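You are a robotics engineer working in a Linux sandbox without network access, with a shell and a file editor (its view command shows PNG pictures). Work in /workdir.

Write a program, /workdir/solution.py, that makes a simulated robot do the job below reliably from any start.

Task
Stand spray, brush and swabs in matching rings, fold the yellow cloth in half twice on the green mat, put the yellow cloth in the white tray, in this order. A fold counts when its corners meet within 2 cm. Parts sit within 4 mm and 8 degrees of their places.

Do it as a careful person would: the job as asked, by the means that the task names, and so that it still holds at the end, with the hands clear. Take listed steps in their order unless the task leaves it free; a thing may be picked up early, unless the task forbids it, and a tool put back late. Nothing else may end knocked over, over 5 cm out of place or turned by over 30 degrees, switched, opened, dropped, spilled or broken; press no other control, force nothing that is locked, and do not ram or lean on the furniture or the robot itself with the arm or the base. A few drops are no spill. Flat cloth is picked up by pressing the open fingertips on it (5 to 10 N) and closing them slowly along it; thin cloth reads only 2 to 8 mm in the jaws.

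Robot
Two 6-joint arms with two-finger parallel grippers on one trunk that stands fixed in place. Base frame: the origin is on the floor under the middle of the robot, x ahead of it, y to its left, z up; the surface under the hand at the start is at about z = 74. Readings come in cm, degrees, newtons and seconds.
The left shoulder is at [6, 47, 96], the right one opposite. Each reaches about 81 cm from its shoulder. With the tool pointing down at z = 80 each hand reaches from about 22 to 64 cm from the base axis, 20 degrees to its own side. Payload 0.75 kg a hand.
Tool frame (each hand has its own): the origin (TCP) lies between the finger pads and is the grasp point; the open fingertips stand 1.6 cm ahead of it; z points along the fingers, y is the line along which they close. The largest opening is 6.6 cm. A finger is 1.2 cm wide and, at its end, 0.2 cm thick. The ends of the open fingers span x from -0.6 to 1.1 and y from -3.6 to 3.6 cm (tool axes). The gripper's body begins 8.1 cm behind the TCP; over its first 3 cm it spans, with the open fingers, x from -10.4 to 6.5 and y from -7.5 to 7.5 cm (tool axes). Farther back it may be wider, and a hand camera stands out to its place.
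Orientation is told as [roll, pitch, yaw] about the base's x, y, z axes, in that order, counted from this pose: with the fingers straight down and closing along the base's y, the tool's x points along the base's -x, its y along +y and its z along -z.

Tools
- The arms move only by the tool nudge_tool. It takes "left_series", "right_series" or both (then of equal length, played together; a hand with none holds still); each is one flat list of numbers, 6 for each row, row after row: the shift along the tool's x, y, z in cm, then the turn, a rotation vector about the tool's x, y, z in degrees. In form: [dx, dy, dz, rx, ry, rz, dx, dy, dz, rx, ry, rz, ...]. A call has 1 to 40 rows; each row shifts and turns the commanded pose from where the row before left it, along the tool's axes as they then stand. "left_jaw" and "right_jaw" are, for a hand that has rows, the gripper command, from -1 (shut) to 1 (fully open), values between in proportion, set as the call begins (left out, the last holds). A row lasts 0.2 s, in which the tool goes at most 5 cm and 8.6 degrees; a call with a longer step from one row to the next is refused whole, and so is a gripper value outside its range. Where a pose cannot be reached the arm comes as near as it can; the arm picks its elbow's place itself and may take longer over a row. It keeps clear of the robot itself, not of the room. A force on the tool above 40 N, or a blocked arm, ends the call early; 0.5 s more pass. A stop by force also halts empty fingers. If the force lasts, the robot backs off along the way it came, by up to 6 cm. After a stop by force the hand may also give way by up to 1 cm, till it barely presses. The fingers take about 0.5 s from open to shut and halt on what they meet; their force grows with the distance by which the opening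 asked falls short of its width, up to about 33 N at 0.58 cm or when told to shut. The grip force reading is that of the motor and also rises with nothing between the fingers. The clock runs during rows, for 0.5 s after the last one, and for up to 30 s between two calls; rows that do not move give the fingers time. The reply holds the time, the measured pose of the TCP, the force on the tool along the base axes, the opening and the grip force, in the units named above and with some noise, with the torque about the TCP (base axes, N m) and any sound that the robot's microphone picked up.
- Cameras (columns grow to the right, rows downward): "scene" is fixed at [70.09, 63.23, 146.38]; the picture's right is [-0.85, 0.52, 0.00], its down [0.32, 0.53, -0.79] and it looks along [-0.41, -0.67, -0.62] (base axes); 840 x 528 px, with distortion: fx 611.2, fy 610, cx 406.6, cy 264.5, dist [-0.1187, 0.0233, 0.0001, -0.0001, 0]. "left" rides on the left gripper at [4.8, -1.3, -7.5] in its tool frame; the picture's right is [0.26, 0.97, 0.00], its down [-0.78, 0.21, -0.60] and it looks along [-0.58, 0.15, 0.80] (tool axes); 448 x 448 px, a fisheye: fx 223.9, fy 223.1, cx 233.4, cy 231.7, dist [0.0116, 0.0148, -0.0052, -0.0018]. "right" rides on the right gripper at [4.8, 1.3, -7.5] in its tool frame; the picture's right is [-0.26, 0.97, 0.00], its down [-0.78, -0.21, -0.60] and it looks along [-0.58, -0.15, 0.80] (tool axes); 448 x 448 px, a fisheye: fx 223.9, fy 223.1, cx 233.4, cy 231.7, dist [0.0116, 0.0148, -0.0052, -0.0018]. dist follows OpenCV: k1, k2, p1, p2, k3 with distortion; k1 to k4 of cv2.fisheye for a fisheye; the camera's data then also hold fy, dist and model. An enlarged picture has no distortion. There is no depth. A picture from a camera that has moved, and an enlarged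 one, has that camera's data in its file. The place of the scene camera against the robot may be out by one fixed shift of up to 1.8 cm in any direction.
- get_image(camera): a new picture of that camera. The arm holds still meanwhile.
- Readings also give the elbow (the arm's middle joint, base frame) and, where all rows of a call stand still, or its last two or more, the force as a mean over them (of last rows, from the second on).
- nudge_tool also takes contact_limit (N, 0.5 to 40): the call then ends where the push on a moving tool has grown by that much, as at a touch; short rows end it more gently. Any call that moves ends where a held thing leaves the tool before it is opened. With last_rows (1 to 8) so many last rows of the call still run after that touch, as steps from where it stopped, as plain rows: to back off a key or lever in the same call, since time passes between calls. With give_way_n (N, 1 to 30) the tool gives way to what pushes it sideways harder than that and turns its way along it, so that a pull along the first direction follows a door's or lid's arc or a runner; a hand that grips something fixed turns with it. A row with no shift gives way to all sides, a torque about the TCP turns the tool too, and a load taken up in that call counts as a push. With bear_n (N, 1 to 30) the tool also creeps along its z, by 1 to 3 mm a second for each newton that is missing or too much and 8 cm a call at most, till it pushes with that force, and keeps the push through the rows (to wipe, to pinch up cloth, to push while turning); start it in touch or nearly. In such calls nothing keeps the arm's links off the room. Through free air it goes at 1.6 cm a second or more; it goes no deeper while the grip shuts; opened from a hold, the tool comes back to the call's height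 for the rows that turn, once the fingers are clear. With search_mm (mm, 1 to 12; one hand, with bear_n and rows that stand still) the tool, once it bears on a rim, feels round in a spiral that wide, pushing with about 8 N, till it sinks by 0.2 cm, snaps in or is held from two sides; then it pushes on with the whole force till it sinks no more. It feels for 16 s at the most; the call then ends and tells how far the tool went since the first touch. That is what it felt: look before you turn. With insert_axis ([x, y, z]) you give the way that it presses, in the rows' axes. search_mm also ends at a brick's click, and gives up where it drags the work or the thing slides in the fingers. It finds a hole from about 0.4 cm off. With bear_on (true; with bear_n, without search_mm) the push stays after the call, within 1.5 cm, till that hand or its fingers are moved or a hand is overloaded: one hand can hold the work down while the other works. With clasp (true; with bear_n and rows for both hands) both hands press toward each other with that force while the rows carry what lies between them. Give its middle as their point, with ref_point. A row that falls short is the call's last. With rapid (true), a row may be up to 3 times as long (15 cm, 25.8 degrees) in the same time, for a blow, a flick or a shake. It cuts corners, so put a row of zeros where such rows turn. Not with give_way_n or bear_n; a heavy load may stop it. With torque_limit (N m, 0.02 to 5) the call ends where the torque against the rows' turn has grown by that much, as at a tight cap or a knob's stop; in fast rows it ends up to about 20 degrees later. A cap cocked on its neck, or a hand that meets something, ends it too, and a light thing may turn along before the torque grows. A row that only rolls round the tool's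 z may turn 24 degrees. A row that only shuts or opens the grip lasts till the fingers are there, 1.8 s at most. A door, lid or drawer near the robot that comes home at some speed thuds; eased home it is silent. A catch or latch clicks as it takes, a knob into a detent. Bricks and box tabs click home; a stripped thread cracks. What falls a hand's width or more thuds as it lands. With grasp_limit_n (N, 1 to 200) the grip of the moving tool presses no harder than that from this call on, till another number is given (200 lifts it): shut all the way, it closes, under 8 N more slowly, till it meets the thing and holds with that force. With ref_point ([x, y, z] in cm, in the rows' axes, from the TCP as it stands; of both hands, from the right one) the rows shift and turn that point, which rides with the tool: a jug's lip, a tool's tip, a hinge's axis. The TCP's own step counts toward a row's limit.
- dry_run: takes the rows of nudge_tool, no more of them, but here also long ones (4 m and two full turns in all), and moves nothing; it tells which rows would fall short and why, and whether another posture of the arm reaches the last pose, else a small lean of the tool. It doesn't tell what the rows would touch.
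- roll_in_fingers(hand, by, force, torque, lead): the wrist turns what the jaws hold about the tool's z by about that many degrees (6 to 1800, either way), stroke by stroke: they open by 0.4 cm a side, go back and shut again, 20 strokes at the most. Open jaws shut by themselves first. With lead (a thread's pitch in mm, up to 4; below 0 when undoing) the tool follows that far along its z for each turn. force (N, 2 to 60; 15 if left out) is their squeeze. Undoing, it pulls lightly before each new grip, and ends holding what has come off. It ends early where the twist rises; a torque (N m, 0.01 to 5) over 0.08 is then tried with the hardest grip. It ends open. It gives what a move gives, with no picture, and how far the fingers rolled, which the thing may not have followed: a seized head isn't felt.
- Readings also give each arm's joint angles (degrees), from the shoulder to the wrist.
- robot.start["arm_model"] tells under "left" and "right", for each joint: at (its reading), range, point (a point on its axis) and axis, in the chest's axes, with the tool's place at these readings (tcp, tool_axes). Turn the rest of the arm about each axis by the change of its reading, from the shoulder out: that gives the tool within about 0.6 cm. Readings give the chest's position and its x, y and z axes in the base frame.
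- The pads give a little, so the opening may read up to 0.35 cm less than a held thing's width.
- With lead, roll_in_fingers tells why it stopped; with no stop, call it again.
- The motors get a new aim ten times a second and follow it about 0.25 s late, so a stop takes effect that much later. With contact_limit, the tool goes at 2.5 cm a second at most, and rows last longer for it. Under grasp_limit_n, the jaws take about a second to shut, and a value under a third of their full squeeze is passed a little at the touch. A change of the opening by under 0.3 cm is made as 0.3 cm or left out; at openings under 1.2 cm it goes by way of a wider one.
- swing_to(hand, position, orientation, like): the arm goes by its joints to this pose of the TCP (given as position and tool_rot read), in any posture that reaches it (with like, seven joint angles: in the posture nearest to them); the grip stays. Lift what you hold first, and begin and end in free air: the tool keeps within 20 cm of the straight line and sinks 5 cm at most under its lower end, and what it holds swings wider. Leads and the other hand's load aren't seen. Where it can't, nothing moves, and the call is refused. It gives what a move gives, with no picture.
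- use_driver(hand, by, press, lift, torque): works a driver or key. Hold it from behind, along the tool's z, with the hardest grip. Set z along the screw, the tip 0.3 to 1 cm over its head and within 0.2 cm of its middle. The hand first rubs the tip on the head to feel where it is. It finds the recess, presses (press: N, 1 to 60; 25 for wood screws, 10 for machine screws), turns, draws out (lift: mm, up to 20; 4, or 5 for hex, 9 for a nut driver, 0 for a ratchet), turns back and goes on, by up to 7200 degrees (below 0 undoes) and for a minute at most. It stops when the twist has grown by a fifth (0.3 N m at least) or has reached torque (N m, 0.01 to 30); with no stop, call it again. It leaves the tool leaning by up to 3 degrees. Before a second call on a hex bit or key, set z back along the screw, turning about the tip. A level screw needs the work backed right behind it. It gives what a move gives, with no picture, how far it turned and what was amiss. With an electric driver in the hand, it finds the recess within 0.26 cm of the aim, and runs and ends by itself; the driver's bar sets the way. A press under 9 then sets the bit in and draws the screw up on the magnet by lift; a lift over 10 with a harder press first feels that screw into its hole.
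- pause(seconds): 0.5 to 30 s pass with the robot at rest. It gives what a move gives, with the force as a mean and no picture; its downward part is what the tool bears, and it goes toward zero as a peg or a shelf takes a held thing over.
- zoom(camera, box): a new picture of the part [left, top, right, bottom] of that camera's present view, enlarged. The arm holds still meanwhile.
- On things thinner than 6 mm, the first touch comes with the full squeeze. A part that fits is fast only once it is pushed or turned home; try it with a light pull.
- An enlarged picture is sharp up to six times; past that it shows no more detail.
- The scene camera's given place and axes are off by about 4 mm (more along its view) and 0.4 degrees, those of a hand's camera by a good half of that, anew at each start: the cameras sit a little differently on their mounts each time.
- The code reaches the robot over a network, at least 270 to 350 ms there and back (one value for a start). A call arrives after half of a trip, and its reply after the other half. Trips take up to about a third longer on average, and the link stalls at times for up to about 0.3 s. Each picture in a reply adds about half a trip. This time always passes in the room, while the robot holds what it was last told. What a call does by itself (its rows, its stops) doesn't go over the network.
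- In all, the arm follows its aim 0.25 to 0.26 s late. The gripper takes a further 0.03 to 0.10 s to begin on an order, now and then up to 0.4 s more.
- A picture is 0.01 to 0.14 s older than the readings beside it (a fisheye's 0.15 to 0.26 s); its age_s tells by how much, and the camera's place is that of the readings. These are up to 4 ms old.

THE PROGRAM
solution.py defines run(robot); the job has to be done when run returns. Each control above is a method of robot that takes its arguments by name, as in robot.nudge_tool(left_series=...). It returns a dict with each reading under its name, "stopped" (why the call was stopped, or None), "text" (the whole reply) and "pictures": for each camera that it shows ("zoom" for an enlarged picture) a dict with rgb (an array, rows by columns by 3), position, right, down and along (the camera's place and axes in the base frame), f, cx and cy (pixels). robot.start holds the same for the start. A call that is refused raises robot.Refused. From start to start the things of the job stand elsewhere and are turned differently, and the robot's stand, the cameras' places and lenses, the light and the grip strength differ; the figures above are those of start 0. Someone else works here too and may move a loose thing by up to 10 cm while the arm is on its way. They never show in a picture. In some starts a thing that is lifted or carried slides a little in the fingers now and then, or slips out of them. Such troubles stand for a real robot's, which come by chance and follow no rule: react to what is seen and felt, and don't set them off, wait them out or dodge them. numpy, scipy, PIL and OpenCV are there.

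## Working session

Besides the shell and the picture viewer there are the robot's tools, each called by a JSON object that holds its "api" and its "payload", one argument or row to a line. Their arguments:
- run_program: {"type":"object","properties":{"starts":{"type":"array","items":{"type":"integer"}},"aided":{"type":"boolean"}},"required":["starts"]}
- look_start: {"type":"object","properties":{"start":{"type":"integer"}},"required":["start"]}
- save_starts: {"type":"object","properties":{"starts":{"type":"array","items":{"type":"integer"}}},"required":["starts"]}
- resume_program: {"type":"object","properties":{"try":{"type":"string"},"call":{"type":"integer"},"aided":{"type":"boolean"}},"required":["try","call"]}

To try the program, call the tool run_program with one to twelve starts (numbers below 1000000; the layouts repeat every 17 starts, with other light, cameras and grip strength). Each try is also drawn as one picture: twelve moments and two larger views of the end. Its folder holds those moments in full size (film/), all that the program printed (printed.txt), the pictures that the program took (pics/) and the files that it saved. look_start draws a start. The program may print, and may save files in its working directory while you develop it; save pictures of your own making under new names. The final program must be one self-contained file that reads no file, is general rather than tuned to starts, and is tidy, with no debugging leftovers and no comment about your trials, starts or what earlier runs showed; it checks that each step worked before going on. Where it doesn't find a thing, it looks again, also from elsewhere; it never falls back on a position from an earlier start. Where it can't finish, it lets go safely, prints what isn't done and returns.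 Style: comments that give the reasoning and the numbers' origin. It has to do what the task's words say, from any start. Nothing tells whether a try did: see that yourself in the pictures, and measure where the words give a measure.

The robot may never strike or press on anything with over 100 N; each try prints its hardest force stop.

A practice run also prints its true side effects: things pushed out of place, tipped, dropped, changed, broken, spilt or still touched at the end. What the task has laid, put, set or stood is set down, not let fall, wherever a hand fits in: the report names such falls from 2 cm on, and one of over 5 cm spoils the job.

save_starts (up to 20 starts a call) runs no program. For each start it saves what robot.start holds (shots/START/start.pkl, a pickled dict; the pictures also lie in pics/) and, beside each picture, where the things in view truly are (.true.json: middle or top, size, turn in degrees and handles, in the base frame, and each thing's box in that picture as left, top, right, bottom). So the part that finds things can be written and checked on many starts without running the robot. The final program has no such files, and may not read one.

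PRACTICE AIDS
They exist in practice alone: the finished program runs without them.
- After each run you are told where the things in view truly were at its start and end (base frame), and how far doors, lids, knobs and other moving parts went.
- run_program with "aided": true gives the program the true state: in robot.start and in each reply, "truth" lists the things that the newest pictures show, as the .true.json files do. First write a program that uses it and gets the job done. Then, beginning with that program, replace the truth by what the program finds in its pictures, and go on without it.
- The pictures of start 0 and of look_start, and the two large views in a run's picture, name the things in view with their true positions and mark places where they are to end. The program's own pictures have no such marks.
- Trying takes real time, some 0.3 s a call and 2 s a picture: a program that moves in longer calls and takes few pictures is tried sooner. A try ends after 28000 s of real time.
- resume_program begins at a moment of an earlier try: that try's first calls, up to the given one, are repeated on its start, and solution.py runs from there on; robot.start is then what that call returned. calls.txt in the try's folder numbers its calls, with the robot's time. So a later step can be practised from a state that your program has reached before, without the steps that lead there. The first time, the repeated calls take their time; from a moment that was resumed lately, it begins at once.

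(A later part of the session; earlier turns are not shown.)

```bash
cd /workdir/src; cat d_solids.py e_bench.py
```

```text
# ---------------------------------------------------------------- round things and their rings

class Item:
    """A round thing that goes into the ring of its colour. All sizes are measured on the things."""

    def __init__(self, name, colour, radius, body, crown, height, grip, slot, telltale):
        self.name, self.colour = name, colour
        self.radius, self.body = radius, body       # the coloured cylinder
        self.crown, self.height = crown, height     # radius and top of the cap, bristles or swab heads
        self.grip = grip                            # where the fingers take it, from its foot
        self.slot = slot                            # its ring's place, left of the middle ring
        self.telltale = telltale                    # colour and height of a part that shows well over the ring
        self.bore, self.rim = radius + 0.075, radius + 0.405

    def outline(self, foot, axis, eye):
        """The edges of the coloured cylinder: (colour, points, outward normals)."""
        edge = limb(foot, axis, self.radius, eye)
        bevel = 0.15
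        foot_seen = (eye - foot) @ axis < 0
        span = (edge, 360 - edge) if foot_seen else (-edge, edge)
        points, normals = arc(foot + axis * bevel, axis, self.radius - bevel, eye, *span, 18)
        return [(self.colour, *flanks(foot, axis, self.radius, 0.3, self.body - 0.3, eye, 16)),
                (self.colour, points + bevel * normals, normals)]

    def outline_over_ring(self, foot, eye):
        return [(self.colour, *flanks(foot, UP, self.radius, RING_HEIGHT + 0.6, self.body - 0.2, eye, 12))]

    def ring_outline(self, foot, eye, filled=False):
        """The ring against the tray, and its lit top face against its shaded walls."""
        edge, top = limb(foot, UP, self.rim, eye), foot + UP * RING_HEIGHT
        near = [(self.colour, *flanks(foot, UP, self.rim, 0.3, RING_HEIGHT - 0.3, eye, 7)),
                (self.colour, *arc(foot, UP, self.rim, eye, -edge, edge, 16)),
                ("white", *arc(top, UP, self.rim, eye, -edge, edge, 16))]
        if filled:
            return near + self.outline_over_ring(foot, eye)
        bore, outward = arc(top, UP, self.bore, eye, 0, 350, 36)
        return near + [(self.colour, *arc(top, UP, self.rim, eye, edge, 360 - edge, 16)), ("white", bore, -outward)]

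    def surface(self, foot, axis):
        return np.r_[tube(foot, axis, self.radius, 0, self.body), tube(foot, axis, self.crown, self.body, self.height)]


# The grip leaves the fingertips over the ring when the thing is home, and lies over its centre of mass.
ITEMS = (Item("spray", "blue", 1.6, 7.8, 1.0, 11.2, 6.0, 6.6, ("blue", 7.2)),
         Item("brush", "red", 1.1, 5.3, 0.95, 8.5, 4.9, 0.0, ("black", 7.7)),
         Item("swabs", "black", 1.4, 6.7, 1.25, 8.0, 5.2, -6.2, ("black", 5.8)))
RING_HEIGHT = 3.0
TRAY_FLOOR, TRAY_RIM = TABLE + 0.4, TABLE + 2.4
TRAY_SIZE, WALL, WELL_SIZE = np.array([25.9, 20.6]), 0.33, 19.9
# From the tray's middle, along it and to its left: the middle ring, and the middle of the well for the cloth.
RING_FROM_MIDDLE, WELL_FROM_MIDDLE = np.array([10.1, -0.2, 0]), np.array([-2.7, 0, 0])


def limb(foot, axis, radius, eye):
    """The angle, from the side that faces the eye, at which a cylinder turns out of sight."""
    return np.degrees(np.arccos(min(radius / length(np.cross(eye - foot, axis)), 0.99)))


def spokes(axis, first, angles):
    angles = np.radians(angles)[:, None]
    return np.cos(angles) * first + np.sin(angles) * np.cross(axis, first)


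def arc(middle, axis, radius, eye, start, end, count):
    """Points of a circle, with the outward normals of the planes in which the eye sees it there."""
    radial = spokes(axis, across(axis, eye - middle), np.linspace(start, end, count))
    points = middle + radius * radial
    normals = unit(np.cross(np.cross(axis, radial), points - eye))
    return points, normals * np.sign((normals * radial).sum(1))[:, None]


def flanks(foot, axis, radius, low, high, eye, count):
    edge = limb(foot, axis, radius, eye)
    normals = np.repeat(spokes(axis, across(axis, eye - foot), [-edge, edge]), count, 0)
    return foot + radius * normals + np.tile(np.linspace(low, high, count), 2)[:, None] * axis, normals


def tube(foot, axis, radius, low, high):
    radial = spokes(axis, across(axis, np.array([0.48, 0.6, 0.64])), np.arange(0, 360, 30))
    levels = np.linspace(low, high, int((high - low) / 0.7) + 2)
    return (foot + radius * radial + levels[:, None, None] * axis).reshape(-1, 3)


# Weights on red, green and blue that make the step from a grey ground to each colour about 1, once it is
# divided by the brightness. "white" is for a lit face beside a shaded one.
TINTS = {"blue": np.array([-3.0, 0, 3.0]), "red": np.array([2.2, -2.2, 0]), "black": -np.ones(3), "white": np.ones(3)}


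def brightness(colours):
    return colours.sum(-1) + 40   # the 40 keeps the grain of dark pixels down


def tint(colours, colour):
    return -np.log(brightness(colours)) if colour == "black" else colours @ TINTS[colour] / brightness(colours)


def contrast(views, outline):
    """How well an outline that may be 3 mm off parts its colour from the ground: 0 to about 1."""
    total, count = 0.0, 10.0   # an outline that is hardly seen gets no high mark
    for view in views:
        for colour, points, normals in outline(view.eye):
            if colour != "white":
                inside, outside = view.colours(points - 0.35 * normals), view.colours(points + 0.35 * normals)
                step = tint(inside, colour) - tint(outside, colour)
                seen = view.shows(points + 0.35 * normals)
                total += np.clip(step / 0.5, -0.5, 1)[seen].sum()
                count += seen.sum()
    return total / count


def coloured(views, colour, points):
    """Which points show a colour in some view."""
    found = np.zeros(points.shape[:-1], bool)
    for view in views:
        colours = view.colours(points)
        if colour == "black":   # no hue to go by: it is what is much darker than most of the picture
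            match = brightness(colours) < 0.58 * np.median(brightness(view.smooth[view.blocked == 0]))
        else:
            match = tint(colours, colour) > 0.5
        found |= match & view.shows(points)
    return found


def table_grid(middle, half, step):
    steps = np.arange(-half, half + 1e-6, step)
    return at_height(middle, TABLE) + np.stack(np.meshgrid(steps, steps, [0.0]), -1).reshape(-1, 3)


def nearest_edges(view, colour, points, normals, reach):
    """How far along its normal each point's edge lies, whether there is one, and the picture's grain in cm."""
    pixel = length(points - view.eye).mean() / view.f[0]
    half, span = max(1.2 * pixel, reach / 8), max(reach, 2.5 * pixel)
    offsets = np.linspace(-span, span, 25)
    inside, outside = (view.colours(points[:, None] + (offsets + side * half)[:, None] * normals[:, None])
                       for side in (-1, 1))
    # From afar only a step toward the right colour counts. Close by, any sharp step does: gloss washes
    # the colour out at a cylinder's sides, and a thing in its ring has the same colour on both.
    steps = (inside - outside) @ TINTS[colour] if reach > 0.2 else 2.5 * length(inside - outside)
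    steps /= brightness(inside.mean(1))[:, None]
    peak = np.argmax(steps * (1 - 0.35 * (offsets / span) ** 2), 1)
    height = steps[np.arange(len(points)), peak]
    mass = np.clip(steps - 0.6 * height[:, None], 0, None) + 1e-9
    mass *= np.abs(offsets - offsets[peak][:, None]) < 1.5 * half
    return mass @ offsets / mass.sum(1), (height > 0.1) & (peak > 0) & (peak < 24), pixel


def fit_edges(views, outline, spread, reach=1.0):
    """Least squares fit of outline(x, view) to the edges in some views, from x = 0 give or take `spread`.

    Returns x and the share of the visible outline that then lies on an edge.
    """
    x, prior = np.zeros(len(spread)), np.diag(np.array(spread, float) ** -2)
    for limit in np.r_[np.geomspace(reach, 0.15, 5), 0.1, 0.1]:
        slopes, misses, weights, fits = [], [], [], []
        for view in views:
            varied = [outline(x + 1e-3 * step, view) for step in np.eye(len(x))]
            for part, (colour, points, normals) in enumerate(outline(x, view)):
                miss, found, pixel = nearest_edges(view, colour, points, normals, limit)
                seen = view.shows(points)
                noise = np.hypot(0.8 * pixel, 0.015)
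                scale = max(limit / 4, noise)
                slopes.append(np.stack([((other[part][1] - points) * normals).sum(1) / 1e-3 for other in varied], 1))
                misses.append(miss)
                weights.append((found & seen) / (1 + (miss / scale) ** 2) ** 2 / noise ** 2)
                fits.append((found & (np.abs(miss) < 1.5 * scale))[seen])
                LOG.edges(view, points, seen, found & (np.abs(miss) < 1.5 * scale), limit == reach and part == 0 and view is views[0])  # dbg
        slopes, misses, weights, fits = map(np.concatenate, (slopes, misses, weights, fits))
        x = x + np.linalg.solve(slopes.T * weights @ slopes + prior, slopes.T @ (weights * misses) - prior @ x)
    LOG.draw(slopes.T * weights @ slopes + prior)  # dbg
    return x, fits.sum() / max(len(fits), 20)


def fit_item(views, item, foot, axis, spread, lean, reach=1.0):
    """An item's foot and axis near a guess, and how well they fit. It leans about the place of the grip."""
    first = across(axis, np.array([0.48, 0.6, 0.64]))
    sideways = np.array([first, np.cross(axis, first)])

    def place(x):
        leant = unit(axis + np.radians(x[3:]) @ sideways)
        return foot + x[:3] + item.grip * (axis - leant), leant

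    x, fit = fit_edges(views, lambda x, view: item.outline(*place(x), view.eye), [*spread, lean, lean], reach)
    return *place(x), fit


class Tray:
    """The tray, placed by the foot of its middle ring and the bearing from its well to its rings."""

    def __init__(self, foot, yaw, filled):
        self.foot, self.yaw, self.filled = foot, yaw, filled   # filled: the items that stand in it
        self.middle = foot - turn(UP * yaw) @ RING_FROM_MIDDLE
        self.well = self.middle + turn(UP * yaw) @ WELL_FROM_MIDDLE

    def ring(self, item):
        return self.foot + heading(self.yaw + 90) * item.slot

    def holds(self, points, margin=0.0):
        local = (points - self.middle) @ turn(UP * self.yaw)
        return (np.abs(local[..., :2]) < TRAY_SIZE / 2 + margin).all(-1)

    def solids(self):
        return ([tube(self.ring(item), UP, item.rim, 2, RING_HEIGHT) for item in ITEMS]
                + [item.surface(self.ring(item), UP) for item in self.filled])

    def walls(self):
        """Both edges of the walls' tops, which are lit even where the rings stand in deep shade."""
        (long, wide), points, normals = (TRAY_SIZE - WALL) / 2, [], []
        divider = WELL_FROM_MIDDLE[0] + (WELL_SIZE + WALL) / 2
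        for angle, distance, half in ((0, long, wide), (0, divider, wide), (180, long, wide),
                                      (90, wide, long), (270, wide, long)):
            normal = heading(self.yaw + angle)
            line = np.outer(np.linspace(1 - half, half - 1, 14), np.cross(UP, normal))
            for side in (1, -1):
                points.append(at_height(self.middle, TRAY_RIM) + normal * (distance + side * WALL / 2) + line)
                normals.append(np.tile(normal * side, (14, 1)))
        return "white", np.concatenate(points), np.concatenate(normals)

    def outline(self, eye):
        return [part for item in ITEMS for part in item.ring_outline(self.ring(item), eye, item in self.filled)]

    def fitted(self, view, about, tilt):
        """The tray as a hand's camera shows it near this guess, and how well it fits.

        It lies flat on the table, so what it seems to float or slant is the hand's own error: the shift and
        turn about a point that take this error out are returned too. `tilt` is the first guess of that turn.
        """
        def varied(x):
            tray = Tray(self.foot + [x[0], x[1], 0], self.yaw + x[2], self.filled)
            return tray, UP * x[3], turn([*(tilt + x[4:]), 0])

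        def outline(x, view):
            tray, shift, rotation = varied(x)
            return [(colour, about + (points - about - shift) @ rotation, normals)
                    for colour, points, normals in tray.outline(view.eye) + [tray.walls()]]

        x, fit = fit_edges([view], outline, [1.0, 1.0, 4.0, 0.4, 1.5, 1.5], 1.0)
        return *varied(x), fit


def find_tray(views, grid, filled):
    """The tray from its blue and its red ring, which nothing else matches as a pair; or None."""
    def best_rings(item):
        feet = grid + UP * (TRAY_FLOOR - TABLE)
        wall = tube(np.zeros(3), UP, (item.bore + item.rim) / 2, RING_HEIGHT, RING_HEIGHT)[:12]
        feet = feet[coloured(views, item.colour, feet + UP * 2.2)]
        feet = feet[coloured(views, item.colour, feet[:, None] + wall).mean(1) > 0.4]
        marks = [contrast(views, lambda eye: item.ring_outline(foot, eye, item in filled)) for foot in feet]
        return feet[np.argsort(marks)[::-1][:25]]

    blue, red = ITEMS[:2]
    reds, blues = best_rings(red), best_rings(blue)
    trays = [Tray(r, bearing(b - r) - 90, filled) for r in reds for b in blues
             if abs(length(b - r) - blue.slot) < 0.4]
    marks = [contrast(views, tray.outline) for tray in trays]
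    P('tray marks', len(reds), len(blues), len(trays), np.max(marks, initial=0))  # dbg
    return trays[np.argmax(marks)] if trays and max(marks) > 0.3 else None


def find_standing(views, item, grid):
    """The best place on the grid for an upright item; None if nothing there looks like it."""
    feet = grid[coloured(views, item.colour, grid + UP * 1.5)]
    feet = feet[coloured(views, item.colour, feet[:, None] + np.outer([0.3, 3.0, item.body - 0.6], UP)).sum(1) >= 2]
    marks = [contrast(views, lambda eye: item.outline(foot, UP, eye)) for foot in feet]
    return feet[np.argmax(marks)] if marks and max(marks) > 0.3 else None


# ---------------------------------------------------------------- room for the gripper

# Lower and upper corners in the tool frame: the fingers' rail, the wrist, and the housing and the
# camera that stand out on either side (the camera is taken on both sides of the middle).
GRIPPER_BOXES = np.array([[[-3.2, -7.7, -12.0], [3.2, 7.7, -8.1]], [[-4.0, -4.0, -24.0], [4.0, 4.0, -12.0]],
                          [[-10.8, -2.6, -14.0], [-3.0, 2.6, -8.1]], [[3.0, -2.8, -10.0], [6.5, 2.8, -6.5]]])


def clearance(pose, opening, points):
    """The least distance from the gripper to some points."""
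    local = (points - pose[0]) @ pose[1]
    x, y, z = np.abs(local[:, 0]), np.abs(local[:, 1]) - opening / 2, local[:, 2]
    # The wedge of finger_corners, and the bulge on its back near the root.
    half_width, thickness = np.interp(z, [-3.5, TIP], [2.7, 0.6]), np.interp(z, [-5, -3.5, TIP], [4.0, 2.7, 0.3])
    beyond = np.c_[x - half_width, np.maximum(-y, y - thickness), np.maximum(z - TIP, -8.1 - z)]
    boxes = np.maximum(GRIPPER_BOXES[:, :1] - local, local - GRIPPER_BOXES[:, 1:])
    outside = np.concatenate([beyond[None], boxes])
    return (length(np.maximum(outside, 0)) + np.minimum(outside.max(-1), 0)).min()


def backed(pose, distance):
    return pose[0] - distance * pose[1][:, 2], pose[1]


def raised(pose, height):
    return pose[0] + UP * height, pose[1]


# ---------------------------------------------------------------- what is known of the bench

TRAVEL = TABLE + 16.5   # at this height of the TCP the whole hand clears the standing spray
GOOD_FIT = 0.55         # a right fit has 0.7 and more of its outline on edges, a wrong one under 0.5
# From one posture to the next a hand's error changes by up to 5 degrees, and a fit finds its way over 2.
TILTS = sorted((np.array([x, y]) for x in (0, 3, -3) for y in (0, 2.5, -2.5, 5, -5)), key=length)


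class Bench:
    """Where the mat, the tray and the loose items were last seen, and the ways to look for them."""

    def __init__(self, robot):
        self.rig = Rig(robot)
        self.left, self.right = self.rig.hands
        self.mat = self.tray = None
        self.places = {}     # (foot, axis) of each item that isn't in its ring
        self.filled = []     # the items that are

    def locate(self, hand):
        """Correct a hand's pose by what its camera sees of the mat; returns the corrected view."""
        view, about = self.rig.look(hand), hand.pose[0]
        near, far = (register(view, self.mat, about, spread) for spread in ((0.4, 1.5), (1.0, 4.0)))
        # A large correction needs much of the border to bear it out; 100 points take two sides or more.
        shift, rotation, count = far if far[2] > max(1.15 * near[2], 100) else near
        P('locate', hand.name, shift, turn_vector(rotation), 'FAR' * (count != near[2]), count)  # dbg
        if count < 60:
            return view
        hand.correct(shift, rotation, learn=count > 100)
        return view.moved(shift, rotation, about)

    def survey(self):
        """Find the mat, and calibrate all three cameras on it."""
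        scene = self.rig.look()
        self.mat = find_mat(scene)
        if self.mat is None:
            # The arms may hide it: with the hands apart, any of the cameras will do.
            self.rig.move({hand: [(np.array([32, 22 * hand.side, TABLE + 30]), tool_axes(0))] for hand in self.rig.hands})
            scene = self.rig.look()
            self.mat = find_mat(scene) or find_mat(self.rig.look(self.left)) or find_mat(self.rig.look(self.right))
        if self.mat is None:
            raise Trouble("the green mat was not found")
        self.rig.move({hand: [(self.mat.middle + [-10, 13 * hand.side, 18], tool_axes(0))] for hand in self.rig.hands},
                      step=4.5, hold=1)
        errors = [register(self.rig.look(hand), self.mat, hand.pose[0], (2.0, 5.0)) for hand in self.rig.hands]
        if min(count for _, _, count in errors) < 60:
            raise Trouble("the hands' cameras don't show the green mat")
        # The arms know the base frame better than the scene camera does, so the mat is placed by them.
        common = at_height((errors[0][0] + errors[1][0]) / 2, 0)
        self.mat = Mat(self.mat.middle - common, self.mat.yaw)
        for hand, (shift, rotation, _) in zip(self.rig.hands, errors):
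            hand.correct(shift - common, rotation, learn=True)
        P('survey', [e[2] for e in errors], self.left.offsets, self.right.offsets)  # dbg
        self.rig.scene_error = register(scene, self.mat, scene.eye, (2.0, 0.5))[:2]
        P('mat', self.mat.middle, self.mat.yaw, self.left.shift, self.right.shift)  # dbg

    def parked(self, hand):
        """A pose beside the mat's near corner, out of the other hand's way."""
        return self.mat.middle + [-15, 28 * hand.side, 22], tool_axes(0)

    def park(self, *hands):
        """Take some hands, or both, out of the way."""
        if self.mat:
            self.travel({hand: self.parked(hand) for hand in hands or self.rig.hands}, step=4.0)

    def travel(self, poses, **options):
        """Take hands to poses by way of the travelling height."""
        def path(hand, goal):
            start, end = (hand.within_reach((at_height(pose[0], max(pose[0][2], TRAVEL)), pose[1]))
                          for pose in (hand.pose, goal))
            point, axes = blend(start, end, 0.5)
            # The shorter way round may lead through the end of the last joint; then take the other.
            twists = [wrap(bearing(pose[1][:, 1]) - 90 - bearing(pose[0] - hand.shoulder))
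                      for pose in (start, (point, axes), end)]
            if abs(twists[1] - (twists[0] + twists[2]) / 2) > 90:
                axes = axes @ turn(UP * 180)
            return [start, (point, axes), end, goal]

        stopped = self.rig.move({hand: path(hand, goal) for hand, goal in poses.items()}, hold=1, **options)
        stuck = [hand for hand, goal in poses.items() if length(hand.pose[0] - goal[0]) > 5]
        if stuck and not stopped:
            P('STUCK', [h.name for h in stuck])  # dbg
            for hand in stuck:
                self.rig.unwind(hand, self.parked(hand))
            self.rig.move({hand: path(hand, goal) for hand, goal in poses.items()}, hold=1, **options)

    def overview(self, spot):
        """Views of a spot from the right hand, above and in front of it, and from the scene camera."""
        hand = self.right
        yaw = bearing(spot - hand.shoulder)
        self.travel({hand: (at_height(spot, TABLE + 19) - heading(yaw) * 9, tool_axes(yaw, 25))},
                    jaws={hand: FULL_OPENING}, step=4.0)
        return [self.locate(hand), self.rig.look()]

    def overviews(self, spot):
        """One overview after another: first of a spot, then of the places round it."""
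        for offset in ((0, 0), (4, 13), (4, -13), (-14, 8), (-14, -14), (0, 0)):
            yield self.overview(spot + np.r_[offset, 0])

    def work_area(self):
        """The table as far as the right hand reaches."""
        grid = table_grid(self.right.shoulder, 80, 0.4)
        return grid[(length(grid - at_height(self.right.shoulder, TABLE)) < 80) & (grid[:, 0] > 20)]

    def find_tray(self):
        if not any(self.see_tray(views) for views in self.overviews(self.beyond_tray())):
            raise Trouble("the white tray was not found")

    def see_tray(self, views):
        """Follow the tray in the first view, the right hand's, or else look for it anew in all.

        Tells whether it was seen. If so, the hand's pose and that view are corrected by it.
        """
        def guesses():
            yield self.tray
            yield find_tray(views, self.work_area(), self.filled)

        about, fits = self.right.pose[0], []
        for guess, tilt in ((guess, tilt) for guess in guesses() if guess for tilt in TILTS):
            fits.append(guess.fitted(views[0], about, tilt))
            if fits[-1][-1] > 0.72:
                break
        tray, shift, rotation, fit = max(fits, key=lambda fitted: fitted[-1], default=(None, None, None, 0))
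        if tray: P('tray', len(fits), tray.foot[:2], round(tray.yaw, 1), round(fit, 2), 'hand', shift[2].round(2), turn_vector(rotation)[:2].round(1), TRUE('white tray'))  # dbg
        if fit > GOOD_FIT:
            self.tray, views[0] = tray, views[0].moved(shift, rotation, about)
            self.right.correct(shift, rotation)
        return fit > GOOD_FIT

    def beyond_tray(self):
        """The spot from which the rings and the things behind them show in one picture."""
        self.tray = self.tray or find_tray([self.rig.look()], self.work_area(), self.filled)
        if self.tray is None:
            return self.mat.middle + [8, -MAT_SIZE * 0.8, 0]   # the right arm's own part of the table
        return self.tray.foot + heading(self.tray.yaw) * 8

    def see_items(self, views):
        """Note which items stand in their rings and where the others are; those not seen are forgotten."""
        grid = self.work_area()
        grid = grid[~self.tray.holds(grid, 0.5) & (length(grid - self.tray.foot) < 40)]
        self.places = {}
        # Both views together leave the least doubt, but the two cameras may disagree by more than a thing's radius.
        for some in (views, views[:1]):
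            for item in ITEMS:
                foot = None if item in self.filled or item in self.places else find_standing(some, item, grid)
                if foot is not None:
                    foot, _, fit = fit_item(views[:1], item, foot, UP, (1, 1, 0.3), 0.1, 0.8)
                    P('found', item.name, foot, len(some), round(fit, 2), TRUE(NAMES[item.name]))  # dbg
                    if fit > GOOD_FIT:
                        self.places[item] = foot, UP

    def solids(self, but=None):
        """Points on the rings and on the items, a list for each."""
        return self.tray.solids() + [item.surface(*place) for item, place in self.places.items() if item is not but]

    def obstacles(self, but=None):
        return np.concatenate(self.solids(but))
```

```bash
cd /workdir/src; cat f_items.py z_main.py
```

```text
# ---------------------------------------------------------------- standing an item in its ring

PAD = np.array([0.0, 0.0, 0.6])   # the middle of the pads' flat ends, in the tool frame
CAMERA = np.array([4.8, 1.3, -7.5])   # the right hand's, in the tool frame
SQUEEZE = 25                      # newtons: firm, and under the full 33 that could dent a thin tube


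class Stander:
    """Takes one item with the right hand and stands it in its ring."""

    def __init__(self, bench, item):
        self.bench, self.rig, self.hand, self.item = bench, bench.rig, bench.right, item
        self.held = None     # foot and axis in the tool frame
        self.origin = None   # where its foot stood
        self.tried = []      # the yaws of earlier grips

    def run(self):
        for _ in range(6):
            if not self.find() or (self.pick() and self.insert() and self.is_home()):
                self.bench.filled.append(self.item)
                return
            self.put_back()
        raise Trouble(f"the {self.item.name} could not be stood in the ring")

    def find(self):
        """Look for the item. Returns False if it turns out to stand in its ring."""
        for views in self.bench.overviews(self.bench.beyond_tray()):
            if self.bench.see_tray(views):
                self.bench.see_items(views)
                if self.item in self.bench.places:
                    return True
                if self.is_home():
                    return False
        raise Trouble(f"the {self.item.name} or the tray was not found")

    def grip_pose(self, foot, axes):
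        return foot + UP * self.item.grip - axes @ PAD, axes

    def plan_grip(self, foot):
        """The axes and opening that leave most room round the upright item, and a free view of it.

        The tool leans 25 degrees or more in the plane of its pads: that gives reach, keeps the pads along
        the item, lifts the housing over its top and shows its foot to the camera.
        """
        hand, others, radial = self.hand, self.bench.obstacles(self.item), bearing(foot - self.hand.shoulder)
        best, near = (-np.inf,), cKDTree(others)
        for yaw in radial + np.arange(-70, 71, 7):
            for lean in range(25, 55, 3):
                pose = self.grip_pose(foot, tool_axes(yaw, lean))
                if not (hand.reaches(pose) and hand.reaches(raised(pose, 8))):
                    continue
                sight = near.query(np.linspace(pose[0] + pose[1] @ CAMERA, foot, 20))[0].min()
                repeats = sum(abs(yaw - earlier) < 15 for earlier in self.tried)
                liking = 0.4 * min(sight, 1.5) - 0.5 * repeats - 0.004 * abs(yaw - radial) - 0.015 * lean
                for play in (1.1, 0.8, 0.5):
                    opening = 2 * (self.item.radius + play)
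                    room = min(clearance(p, opening, others) for p in (pose, backed(pose, 2), backed(pose, 5)))
                    mark = liking + min(room, 1.2) + 3 * min(room - 0.7, 0) + 0.6 * play   # the hand is 0.5 cm unsure
                    if mark > best[0]:
                        best = mark, yaw, pose[1], opening
                        P_ = np.round([room, yaw, lean, play, sight], 1)  # dbg
        if len(best) == 1:
            raise Trouble(f"the {self.item.name} is out of reach")
        P('plan', self.item.name, P_)  # dbg
        self.tried.append(best[1])
        return best[2:]

    def pick(self):
        """Close in on the item with a fresh look before each step, since it may have been moved."""
        hand, rig, item = self.hand, self.rig, self.item
        foot = self.bench.places[item][0]
        axes, opening = self.plan_grip(foot)
        self.bench.travel({hand: backed(self.grip_pose(foot, axes), 9)}, jaws={hand: opening})
        for back, reach in ((3.0, 1.2), (0.0, 0.6), (0.0, 0.6)):
            view = rig.look(hand)
            for solid in self.bench.solids(item):
                if length((solid.mean(0) - view.eye)[:2]) < length((foot - view.eye)[:2]):   # it stands in front
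                    view.block(solid, margin=0.02 * view.f[0])
            foot, _, fit = fit_item([view], item, foot, UP, (0.8, 0.8, 0.4), 0.5, reach)
            P('see', item.name, foot, round(fit, 2), TRUE(NAMES[item.name]))  # dbg
            if fit < GOOD_FIT:
                return self.withdraw(opening)
            pose = backed(self.grip_pose(foot, axes), back)
            if length(pose[0] - hand.pose[0]) > 1:
                rig.move({hand: [pose]}, step=1.5, hold=1)
            elif length(pose[0] - hand.pose[0]) > 0.4:
                # A short step gets lost in the joints' friction; coming down anew lands within 1 mm.
                rig.move({hand: [backed(pose, 2), pose]}, step=1.0, hold=1)
        self.held, self.origin = self.in_hand(foot, UP), at_height(foot, TABLE)
        rig.stay([hand], 4, jaws={hand: 0}, grasp_limit_n=SQUEEZE)
        SHOW('gripped', hand)  # dbg
        # The pads give, so the opening reads up to 0.35 cm under the item's width.
        return -0.5 < hand.opening - 2 * item.radius < 0.3 or self.withdraw(opening)

    def holding(self):
        """Also if it has slid down to its narrow top."""
        return self.held is not None and self.hand.opening > 1.0

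    def withdraw(self, opening):
        """Open and back out along the fingers, the way they came. Returns False, for a step that failed."""
        self.rig.stay([self.hand], 4, jaws={self.hand: opening})
        pose, self.held = self.hand.pose, None
        self.rig.move({self.hand: [raised(backed(pose, 2), 1), raised(backed(pose, 8), 2)]}, step=1.2)
        return False

    def in_hand(self, foot, axis):
        point, axes = self.hand.pose
        return (foot - point) @ axes, axis @ axes

    def in_world(self, pose=None):
        point, axes = pose or self.hand.pose
        return point + axes @ self.held[0], axes @ self.held[1]

    def see_held(self):
        """Measure how the item sits in the fingers now; it may have slid or turned in them."""
        def best_fit(view, foot, axis, moves, reach):
            """It can only slide along itself and turn in the plane of the pads; the camera may sit 0.6 cm aside.

            Gloss and a label can feign a lean of some degrees, so a turn must fit clearly better to count.
            """
            fits, closing = [], hand.pose[1][:, 1]
            for turned, slid, aside in moves:
                leant = turn(closing * (turned or 0)) @ axis
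                guess = foot + axis * item.grip - leant * (item.grip + slid) + closing * aside
                *place, fit = fit_item([view], item, guess, leant, [0.4] * 3, 0.3 if turned is None else 5, reach)
                fits.append((fit - 0.15 * (turned is not None), place))
                if fits[-1][0] > 0.8:
                    break
            P('  fits', np.round([f[0] for f in fits[:6]], 2), len(fits))  # dbg
            return max(fits, key=lambda marked: marked[0])

        hand, item, view = self.hand, self.item, self.rig.look(self.hand)
        fit, (foot, axis) = best_fit(view, *self.in_world(), product([None], [0], (0, 0.4, -0.4)), 0.8)
        if fit < 0.8:
            # Its ring has its colour, and can hide its foot or pass for it. From higher up the two show apart.
            self.rig.move({hand: [raised(hand.pose, max(TABLE + 12 - self.in_world()[0][2], 0))]}, hold=2)
            view = self.rig.look(hand)
            view.block(tube(self.bench.tray.ring(item), UP, item.rim + 0.4, 0, RING_HEIGHT))
            moves = product((None, 0, -10, 10, -20, 20), (0, 1, -1, 2, 3), (0.3, -0.3))
            fit, (foot, axis) = best_fit(view, *self.in_world(), moves, 0.8)
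            P('RAISED')  # dbg
        close = self.rig.enlarge(hand, view, [foot, foot + axis * item.grip], item.radius + 0.4)
        fit, (foot, axis) = best_fit(close, foot, axis, product((None, 0), [0], [0]), 0.4)
        new = self.in_hand(foot, axis); P('held', item.name, round(fit, 2), 'change', new[0] - self.held[0], np.degrees(new[1] - self.held[1]), TRUE(NAMES[item.name]))  # dbg
        if fit > GOOD_FIT:
            self.held = self.in_hand(foot, axis)

    def upright_pose(self, foot, yaw):
        """The pose, at about that yaw, in which the held item stands upright with its foot at a place."""
        axes = tool_axes(yaw, np.degrees(np.arctan2(-self.held[1][0], -self.held[1][2])))
        axes = turn_between(axes @ self.held[1], UP) @ axes
        return foot - axes @ self.held[0], axes

    def plan_release(self, foot):
        """The yaw that leaves most room to stand the held item at a place, open the fingers and leave."""
        hand, item = self.hand, self.item
        others, radial = self.bench.obstacles(item), bearing(foot - hand.shoulder)
        others = others[length((others - foot)[:, :2]) > item.rim + 0.1]

        LOG.room = {}  # dbg
        def mark(yaw):
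            pose = self.upright_pose(foot, yaw)
            if not (hand.reaches(pose) and hand.reaches(raised(pose, 9))):
                return -np.inf
            room = min(clearance(p, 2 * item.radius + 1.4, others) for p in (pose, raised(pose, 3), backed(pose, 3)))
            LOG.room[round(yaw)] = round(room, 1)  # dbg
            return min(room, 2.5) - 0.01 * abs(yaw - radial)

        return max(radial + np.arange(-70, 71, 5), key=mark)

    def carry(self, place):
        """Bring the item over a place, round the other things rather than over them. Tells if it is still held."""
        hand, item = self.hand, self.item
        self.yaw, others = self.plan_release(place), self.bench.obstacles(item)
        aside, now = unit(np.cross(UP, place - hand.pose[0])), self.in_world()[0][2] - TABLE

        def way(height, detour):
            """Far from the shoulder the arm may not lift it higher than 7 cm; then it climbs on the way."""
            start = raised(hand.pose, height - now)
            start = start if hand.reaches(start) else raised(hand.pose, 7 - now)
            end = self.upright_pose(at_height(place, TABLE + height), self.yaw)
            return [(point + aside * detour * np.sin(np.pi * share), axes)
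                    for share in np.linspace(0, 1, 13) for point, axes in [blend(start, end, share)]]

        def free_ways():
            # It may slide down in the fingers as far as its top, and should knock nothing over even then.
            for slide in (item.height - item.grip, 1.5, 0):
                near = cKDTree(np.concatenate([others + UP * slid for slid in np.linspace(0, slide, 4)]))
                for height, detour in product(np.arange(7, 18, 1.5), (0, 3, -3, 6, -6, 9, -9)):
                    poses = way(height, detour)
                    if all(near.query(item.surface(*self.in_world(pose)))[0].min() > 1.2
                           and clearance(pose, hand.opening, others) > 1.2 and hand.reaches(pose) for pose in poses[1:]):
                        P('carry', slide, height, detour, round(self.yaw), 'room', LOG.room.get(round(self.yaw)))  # dbg
                        yield poses

        self.rig.move({hand: next(free_ways(), None) or way(13, 0)}, step=1.8, hold=1)
        return self.holding()

    def put_back(self):
        """Stand the item where it was taken from, if it is still in the fingers."""
        if self.holding() and self.carry(self.origin):
            P('PUT BACK')  # dbg
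            self.see_held()
            self.lower(self.origin, [1.5], 0.8)
            self.rig.stay([self.hand], 10, bear_n=3, insert_axis=(-UP @ self.hand.pose[1]).tolist())
            self.rig.ease([self.hand])
            self.withdraw(2 * self.item.radius + 1.4)

    def see_ring(self):
        """The foot of the held item's ring, or None. The whole tray places it within 1 mm, a close look finer."""
        def unblocked(view):
            view.block(self.item.surface(*self.in_world()), margin=0.01 * view.f[0])
            return view

        views = [unblocked(self.rig.look(self.hand))]
        if not self.bench.see_tray(views):
            return None
        ring = self.bench.tray.ring(self.item)
        close = self.rig.enlarge(self.hand, views[0], [ring, ring + UP * RING_HEIGHT], self.item.rim + 0.6)
        x, fit = fit_edges([unblocked(close)], lambda x, view: self.item.ring_outline(ring + x, view.eye),
                           (0.15, 0.15, 0.05), 0.3)
        P('  ring', ring, x, round(fit, 2))  # dbg
        return ring + x if fit > GOOD_FIT else ring

    def lower(self, foot, heights, step, **options):
        """Take the upright item's foot through some heights over a place; returns how far it stays above."""
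        self.rig.move({self.hand: [self.upright_pose(foot + UP * h, self.yaw) for h in heights]},
                      step=step, hold=1, **options)
        return self.in_world()[0][2] - foot[2] - heights[-1]

    def insert(self):
        """Lower the item into its ring and let go.

        The ring leaves 0.75 mm of play, and the bevel of the item's foot finds it from 2 mm off. The hand's
        camera sees both, so its own error drops out. A foot that lands on the rim stays behind its aim; it
        is lifted, measured again and tried beside.
        """
        bench, item = self.bench, self.item
        self.carry(bench.tray.ring(item))
        for offset in [np.zeros(3)] * 2 + [heading(angle) * 0.17 for angle in (0, 180, 90, 270, 45, 225)]:
            if not self.holding():
                return False
            self.see_held()
            ring = self.see_ring()
            if ring is None:
                # The tray has been moved: look from higher up, and go there.
                self.lower(self.in_world()[0], [TABLE + 13.5 - self.in_world()[0][2]], 1.8)
                if bench.see_tray([self.rig.look(self.hand), self.rig.look()]):
                    self.carry(bench.tray.ring(item))
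                continue
            self.lower(ring + offset, [max(self.in_world()[0][2] - ring[2], RING_HEIGHT + 2), RING_HEIGHT + 1.2], 0.8)
            ring = self.see_ring()
            if ring is None:
                continue
            behind = self.lower(ring + offset, [RING_HEIGHT + 0.7, RING_HEIGHT - 0.7], 0.25, pressing=True)
            P('ENTER', item.name, offset[:2], self.in_world()[0] - ring, LOG.calls[-1]['right']['F'])  # dbg
            if behind < 0.45 and self.lower(ring, [1.2], 0.4, pressing=True) < 0.6:
                # If it sits high in the fingers, these stop over the rim and it slides down the last millimetres.
                tips = self.hand.pose[0] + finger_corners(self.hand.opening, 1) @ self.hand.pose[1].T
                lowest = max(RING_HEIGHT + 0.15 + self.in_world()[0][2] - tips[:, 2].min(), -0.2)
                behind = self.lower(ring, [lowest], 0.4, pressing=True)
                P('HOME', self.in_world()[0] - ring, LOG.calls[-1]['right']['F'])  # dbg
                if behind + lowest < 1.2:
                    self.rig.ease([self.hand])
                    self.withdraw(2 * item.radius + 1.4)
                    return True
            self.lower(ring, [RING_HEIGHT + 2.4], 0.6)
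        return False

    def shows_over_ring(self, aside):
        """Whether the item shows over its ring from one side. From 30 degrees above, the ring can't pass for it."""
        bench, hand, item = self.bench, self.hand, self.item
        ring, (colour, height) = bench.tray.ring(item), item.telltale
        yaw = bearing(ring - hand.shoulder) + aside
        bench.travel({hand: (at_height(ring, TABLE + 12) - heading(yaw) * 14, tool_axes(yaw, 20))},
                     jaws={hand: FULL_OPENING})
        views = [bench.locate(hand)]
        bench.see_tray(views)
        # A patch on its front, wide enough for what is left of the hand's error.
        front = bench.tray.ring(item) - heading(yaw) * item.radius + UP * height
        patch = np.array([front + heading(yaw + 90) * side + UP * rise
                          for side in np.linspace(-1, 1, 5) for rise in (-0.5, 0, 0.5)])
        share = coloured(views, colour, patch).mean()
        P('RESULT', self.item.name, round(share, 2), TRUE(NAMES[self.item.name]), TRUE('white tray'))  # dbg
        return share > 0.25   # an item in its ring mostly fills 0.6 of it and more

    def is_home(self):
        """Something behind the ring can feign the item from one side, so two looks of three must agree."""
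        first, second = self.shows_over_ring(0), self.shows_over_ring(-25)
        return first if first == second else self.shows_over_ring(20)
V = dict(bias=np.zeros(2), even=0.9)  # dbg
# ---------------------------------------------------------------- the job

def run(robot):
    robot = LOG.wrap(robot)  # dbg
    bench = Bench(robot)
    standers, folder = [Stander(bench, item) for item in ITEMS], Folder(bench)
    steps = [(f"stand the {stander.item.name} in the {stander.item.colour} ring", stander.run) for stander in standers]
    steps += [("fold the cloth in half", folder.first_fold), ("fold it in half again", folder.second_fold),
              ("put it in the tray", folder.put_in_tray)]
    try:
        bench.survey()
        bench.park(bench.left)
        while steps:
            steps[0][1]()
            steps.pop(0)
        # The work on the cloth passes close to the rings.
        knocked = [stander.item.name for stander in standers if not stander.is_home()]
        print(f"Not done: no longer in its ring: {', '.join(knocked)}." if knocked else "The job is done.")
    except (Trouble, robot.Refused) as trouble:
        print(f"Stopped: {trouble}. Not done: {'; '.join(name for name, _ in steps)}.")
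        P('Trouble', trouble)  # dbg
    except Exception:  # dbg
        import traceback; P('Error', traceback.format_exc()[-900:].replace('\n', ' '))  # dbg
    # Whatever is still in the fingers is set down, and the hands are taken clear.
    for clear_up in [stander.put_back for stander in standers] + [folder.put_down, bench.park]:
        try:
            clear_up()
        except (Trouble, robot.Refused) as trouble:
            print(f"While clearing up: {trouble}.")
    LOG.save()  # dbg
```

```bash
cd /workdir/src; cat g_cloth.py
```

```text
# ---------------------------------------------------------------- seeing the cloth

LAYER = 0.2   # the cloth's thickness


def level(vector):
    return at_height(vector, 0)


def is_cloth(view, points):
    """Red against blue tells the cloth (0.28 and more) from mat and tray (under 0.05), also in the shade."""
    red, _, blue = np.moveaxis(view.colours(points), -1, 0)
    return (red - blue) / (red + blue + 20) > 0.13


def cloth_outline(views, mat, z):
    """The outline of what is yellow in some view and green in none; None if the mat has no more than a scrap of it."""
    step, half = 0.2, 36
    grid = table_grid(mat.middle, half, step) + UP * (z - TABLE)
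    on_mat, side = mat.holds(grid), round(len(grid) ** 0.5)
    yellow, green = np.zeros((2, len(grid)), bool)
    for view in views:
        colours, shown = view.colours(grid), view.shows(grid)
        hue, found = hsv(colours)[0], is_yellow(colours) & shown
        if (found & on_mat).any():
            # A colour cast can lift the wooden top beside the table to hue 44, but it stays 10 under the cloth.
            yellow |= found & (hue > min(np.median(hue[found & on_mat]) - 9, 46))
        green |= is_green(colours) & shown
    area = (yellow & ~green).reshape(side, side).astype(np.uint8)
    # The rim of that top may pass for yellow too, but only in strips under 2 cm wide.
    area &= cv2.dilate(cv2.morphologyEx(area, cv2.MORPH_OPEN, np.ones((11, 11))), np.ones((7, 7)))
    area = cv2.morphologyEx(area, cv2.MORPH_OPEN, np.ones((3, 3)))
    LOG.image(np.dstack([area * 255, yellow.reshape(side, side) * np.uint8(255), green.reshape(side, side) * np.uint8(100)]).transpose(1, 0, 2)[::-1, ::-1].copy(), 'map')  # dbg
    patches = cv2.connectedComponents(area)[1]
    sizes = np.bincount(patches.ravel(), on_mat & (area.ravel() > 0)) * step ** 2
    if sizes.max() < 80:
        return None
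    patch = (patches == np.argmax(sizes)).astype(np.uint8)
    contour = cv2.findContours(patch, cv2.RETR_EXTERNAL, cv2.CHAIN_APPROX_NONE)[0][0]
    return grid.reshape(side, side, 3)[contour[:, 0, 1], contour[:, 0, 0]]


class Sheet:
    """The cloth as it lies, open or folded: a four-sided figure.

    Its corners are counted from the near left one: near left, near right, far right, far left.
    """

    def __init__(self, outline):
        self.outline = outline
        yaw = (cv2.minAreaRect(outline[:, :2].astype(np.float32))[2] + 45) % 90 - 45
        self.away, self.left = heading(yaw), heading(yaw + 90)
        self.normals = [(a * self.away, b * self.left) for a, b in ((-1, 1), (-1, -1), (1, -1), (1, 1))]
        self.corners = np.array([outline[np.argmax(outline @ (a + b))] for a, b in self.normals])
        self.middle = self.corners.mean(0)
        self.size = np.array([np.ptp(outline @ self.away), np.ptp(outline @ self.left)])

    def rim(self, point, out):
        """Where the outline is crossed, going out from a point."""
        offsets = self.outline - point
        beside = np.abs(offsets @ np.cross(UP, out))
        return point + out * (offsets @ out)[beside < beside.min() + 0.8].max()


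def rim_in(view, guess, out, reach):
    """Where the cloth's outline crosses the line through a guess; None if it doesn't show there."""
    steps = np.arange(-reach, reach, 0.05)
    lines = guess + np.linspace(-1.5, 1.5, 13)[:, None, None] * np.cross(UP, out) + steps[:, None] * out
    ends = np.argmin(is_cloth(view, lines), 1)
    seen = (ends > 0) & view.shows(lines[np.arange(len(ends)), ends] + 0.2 * out)
    return guess + out * np.median(steps[ends[seen]]) if seen.sum() > 2 else None


def outermost(view, guess, out, reach):
    """The point of the cloth near a guess that lies farthest in a direction; None if its end doesn't show."""
    points = table_grid(guess, reach, 0.05) + UP * (guess[2] - TABLE)
    side = round(len(points) ** 0.5)
    cloth = cv2.morphologyEx(is_cloth(view, points).reshape(side, side).astype(np.uint8), cv2.MORPH_OPEN, np.ones((4, 4)))
    if not cloth.any():
        return None
    # The floor beyond the table's edge is reddish too: only the patch that lies farthest inward is the cloth.
    patches = cv2.connectedComponents(cloth)[1].ravel()
    points = points[patches == patches[np.argmin(np.where(patches, points @ out, np.inf))]]
    point = points[np.argmax(points @ out)]
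    return point if np.abs(point - guess).max() < reach - 0.15 and view.shows(point + 0.2 * unit(out)) else None


def tips_error(view, pose):
    """How far the shut fingertips, dark on the cloth, lie aside from where a hand's camera is told they are."""
    aside, ahead = np.arange(-1, 1.01, 0.02), np.arange(1.6, -0.4, -0.02)
    light = view.colours(pose[0] + np.stack(np.broadcast_arrays(ahead, aside[:, None], TIP), -1) @ pose[1].T).sum(-1)
    free = (light > 0.4 * (light.max() + light.min())).sum(1)
    return pose[1][:, 1] * np.clip(aside[free <= free.min() + 5].mean(), -0.5, 0.5)


def edge_marks(view, guess, out, along):
    """A map round a guess, and on it marks over 0 where an edge that faces `out` runs for 2.5 cm up to the point.

    An edge on the layer under it shows as a thin shadow, 5 % darker or more; the nap varies by 2 %.
    """
    steps = np.arange(-7.5, 5, 0.05)
    grid = guess + steps[:, None, None] * out + steps[:, None] * along
    light = np.log(view.colours(grid)[..., :2].sum(-1) + 20)
    cloth = is_cloth(view, grid) & view.shows(grid) & view.shows(grid + 0.5 * (out + along))
    before, earlier = np.roll(light, 4, 0), np.roll(light, 8, 0)
    fall = np.clip(before - light - np.maximum(earlier - before, 0), -0.03, 0.05) * np.roll(cloth, 4, 0)
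    # Lines of 50 steps, at slants of up to 16 degrees.
    lines = [cv2.line(np.zeros((31, 51), np.float32), (48, 15), (0, 15 + rise), 1) for rise in range(-14, 15)]
    marks = np.max([cv2.filter2D(fall.astype(np.float32), -1, line / line.sum(), anchor=(50, 15)) for line in lines], 0)
    marks[:10] = marks[:, :50] = 0   # here the rolls and the lines leave the map
    return grid, marks - 0.028


def top_corner(view, guess, a, b):
    """The corner of the top layer, where edges that face a and b meet within 5 cm of a guess; or None.

    The top layer hides all that lies within its corner. So it is the innermost of the corners whose two edges
    run on inward past all the others; a lower corner that peeps out at one side has an edge that ends at it.
    """
    grid, side = edge_marks(view, guess, a, b)
    lip = edge_marks(view, guess, b, a)[1].T
    marks = np.minimum(side, lip)
    count, labels = cv2.connectedComponents((marks > 0).astype(np.uint8))
    # A true corner's mark reaches 0.02; specks of the nap stay under 0.004.
    corners = [np.average(np.argwhere(labels == k), 0, marks[labels == k]).round().astype(int)
               for k in range(1, count) if marks[labels == k].max() > 0.005]
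    if not corners:
        return None
    row, column = np.min(corners, 0)
    whole = [(i, j) for i, j in corners if min(side[i - 8:i + 9, column].max(), lip[row, j - 8:j + 9].max()) > 0]
    return grid[tuple(min(whole or corners, key=sum))]


# ---------------------------------------------------------------- touching the cloth

def smooth_step(x):
    x = np.clip(x, 0, 1)
    return x * x * (3 - 2 * x)


class Touch:
    """A hand's stance on the cloth: one fingertip on `spot`, the other toward `out` from it.

    A positive roll lowers the outer fingertip. Of the two yaws that close along `out`, the nearer to `yaw`
    is taken. Both tips must touch, so the tool may lean only in the plane of its pads: as near to `lean` as the
    arm allows. `force` is what the fingers are to press with, and `shift` the way that they are to slide.
    """

    def __init__(self, hand, spot, out, yaw, force, roll=0.0, shift=np.zeros(3), lean=0):
        self.hand, self.spot, self.out, self.roll, self.force = hand, spot, out, roll, force
        self.yaw = min((bearing(out) + 90, bearing(out) - 90), key=lambda choice: abs(wrap(choice - yaw)))
        # The soft joints make 8 N from a command some 5 cm under the surface, so that must be in reach too.
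        under = -UP * 0.75 * force
        for self.lean in sorted(range(-40, 41, 2), key=lambda choice: abs(choice - lean)) + [lean]:
            self.axes = self.rolled(roll)
            self.tip = np.array([np.clip(0.06 * self.lean, -0.6, 0.6), 0, TIP])   # leaning, a tip stands on its corner
            self.feasible = all(hand.reaches(self.pose(spot + offset, self.axes))
                                for offset in (UP * 5, under, under + shift))
            if self.feasible:
                break

    def rolled(self, roll, share=0.0):
        """The tool's axes at a roll, with a share of the lean taken out."""
        return turn(np.cross(UP, self.out) * roll) @ tool_axes(self.yaw, self.lean * (1 - share))

    def pose(self, point, axes):
        return point - axes @ self.tip, axes

    def within_reach(self, point, axes):
        return self.hand.within_reach(self.pose(point, axes), self.tip)

    def middle(self, opening):
        """Where the middle between the tips belongs at an opening: the inner one on its spot, neither in the mat."""
        rise, run = opening * np.sin(np.radians(self.roll)), opening * np.cos(np.radians(self.roll))
        return at_height(self.spot + self.out * run / 2, max(self.spot[2], MAT_TOP + rise) - rise / 2)

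    @property
    def point(self):
        """The middle between the fingertips."""
        return self.hand.pose[0] + self.hand.pose[1] @ self.tip

    @property
    def holds(self):
        """Cloth in the jaws reads 0.17 or more, empty jaws read 0."""
        return self.hand.opening > 0.12


def hands_of(touches):
    return [touch.hand for touch in touches]


def jaws_of(touches, opening):
    return {touch.hand: opening for touch in touches}


def bearing_down(touches):
    """The options of a call that presses straight down, however the tools lean."""
    return {"bear_n": touches[0].force, "insert_axis": unit(sum(-UP @ t.hand.pose[1] for t in touches)).round(3).tolist()}


class Fingers:
    """The small movements of which all work on the cloth is made, for one hand or for both at once."""

    def __init__(self, bench):
        self.bench, self.rig = bench, bench.rig

    def hover(self, touches, opening, height=4.5, shut=False):
        """Bring hands over their spots, and let their cameras tell where they truly are."""
        self.bench.travel({t.hand: t.pose(t.middle(opening) + UP * height, t.axes) for t in touches},
                          jaws=jaws_of(touches, 0 if shut else opening))
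        return [self.bench.locate(t.hand) for t in touches]

    def press(self, touches, opening):
        """Set the fingertips down. Where they stop tells the hand's height better than its camera did."""
        self.rig.move({t.hand: [t.pose(t.middle(opening) + UP * height, t.axes) for height in (2.5, -0.2)]
                       for t in touches}, step=0.6, pressing=True, jaws=jaws_of(touches, opening))
        self.rig.stay(hands_of(touches), 7, **bearing_down(touches))
        for t in touches:
            miss = t.point - t.middle(opening)
            P('  touch', t.hand.name, t.lean, miss, LOG.calls[-1][t.hand.name]['F'])  # dbg
            if abs(miss[2]) < 1.2:   # farther off, it isn't the flat cloth that has stopped them
                t.hand.correct(-UP * (miss[2] + 0.07), np.eye(3))   # the cloth gives a little
            t.spot = t.spot + level(miss)
            t.miss = miss @ t.out  # dbg

    def gather(self, touches):
        """Shut slowly while pressing, so that the cloth rises between the fingers."""
        for _ in range(3):   # the call may end early, when the ridge gives way in the jaws
            if not self.rig.stay(hands_of(touches), 14, jaws=jaws_of(touches, 0), grasp_limit_n=7.9,
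                                 **bearing_down(touches)):
                break
        self.rig.stay(hands_of(touches), 3, jaws=jaws_of(touches, 0), grasp_limit_n=200)

    def sweep(self, touches, opening):
        """Shut by small steps while the hands follow, so that the inner fingers stay put."""
        for step in [*np.arange(opening - 0.7, 1.15, -0.7), 0]:   # the gripper takes no finer steps under 1.2
            self.rig.push({t.hand: at_height(t.middle(step) - t.point, (t.middle(step) - t.middle(opening))[2])
                           for t in touches}, 2, jaws=jaws_of(touches, step), grasp_limit_n=200,
                          **bearing_down(touches))
            opening = step
        self.rig.stay(hands_of(touches), 3, jaws=jaws_of(touches, 0))

    def stroke_stance(self, hand, spot, shift):
        """The stance for a stroke that keeps the hand's housing clear of the things in the rings; or None."""
        radial, others = bearing(spot - hand.shoulder), self.bench.obstacles()
        for lean, yaw in product((0, 20, 32), radial + np.array([0, 30, -30, 60, -60, 90, -90])):
            t = Touch(hand, spot, heading(yaw + 90), yaw, 4, shift=shift, lean=lean)
            room = min(clearance(t.pose(point, t.axes), 0, others) for point in (spot, spot + shift))
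            if t.feasible and room > 1.8:
                P('  stroke', hand.name, round(yaw - radial), t.lean, round(room, 1))  # dbg
                return t
        return None

    def drag(self, strokes, z):
        """Slide the top layer with shut fingers, by a (spot, shift) for each hand; the layers under it stay."""
        touches = [self.stroke_stance(hand, at_height(spot, z), shift) for hand, (spot, shift) in strokes.items()]
        touches = [t for t in touches if t]
        if not touches:
            return
        self.hover(touches, 0)
        self.press(touches, 0)
        goals = {t: t.point + strokes[t.hand][1] for t in touches}
        for _ in range(3):   # friction keeps a hand up to 0.5 cm behind its command
            rest = {t.hand: level(goal - t.point) for t, goal in goals.items()}
            most = max(way @ unit(strokes[hand][1]) for hand, way in rest.items())
            if most < 0.15:
                break
            self.rig.push(rest, int(most / 0.5) + 1, **bearing_down(touches))
            P('  dragged', *[(t.point - goals[t])[:2].round(1) for t in touches])  # dbg
        for t in touches:
            t.spot = t.point
        self.lift(touches, 3)

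    def lift(self, touches, height):
        """Pressing has crept the command down by an unknown length, so it is taken back until the tips rise."""
        for _ in range(5):
            for t in touches:
                t.hand.goal = t.hand.read
            self.rig.move({t.hand: [raised(t.hand.pose, max(height, 1.0))] for t in touches}, step=1.0)
            touches = [t for t in touches if t.point[2] < t.spot[2] + height / 3]
            if not touches:
                break

    def follow(self, touches, place, shares, step=1.2):
        """Lead the fingertips along place(touch, share) = (point, axes)."""
        return self.rig.move({t.hand: [t.within_reach(*place(t, share)) for share in shares] for t in touches},
                             step=step, hold=1)

    def shift(self, touches, offset, step=1.0, **options):
        self.rig.move({t.hand: [t.within_reach(t.point + offset, t.hand.pose[1])] for t in touches}, step=step, **options)

    def let_go(self, touches):
        """Open a little, and wide once the tips are over the tray's rim; then feel whether the cloth came along."""
        for _ in range(3):
            for opening, rise in ((2.3, 1.5), (4.5, 4.0)):
                self.rig.stay(hands_of(touches), 3, jaws=jaws_of(touches, opening))
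                self.shift(touches, UP * rise)
            self.rig.stay(hands_of(touches), 4, jaws=jaws_of(touches, 0))
            touches = [t for t in touches if t.holds]
            if not touches:
                return
            P('CLINGS')  # dbg
            self.shift(touches, -UP * 5)
        raise Trouble("the cloth clings to the fingers")

    def put_down(self):
        """Lower any cloth that is still in the fingers, and let go of it."""
        touches = [Touch(hand, hand.pose[0], heading(0), 0, 0) for hand in self.rig.hands if 0.12 < hand.opening < 1.0]
        if touches:
            self.shift(touches, UP * min(TRAY_RIM + 0.5 - min(t.point[2] for t in touches), 0))
            self.let_go(touches)
```

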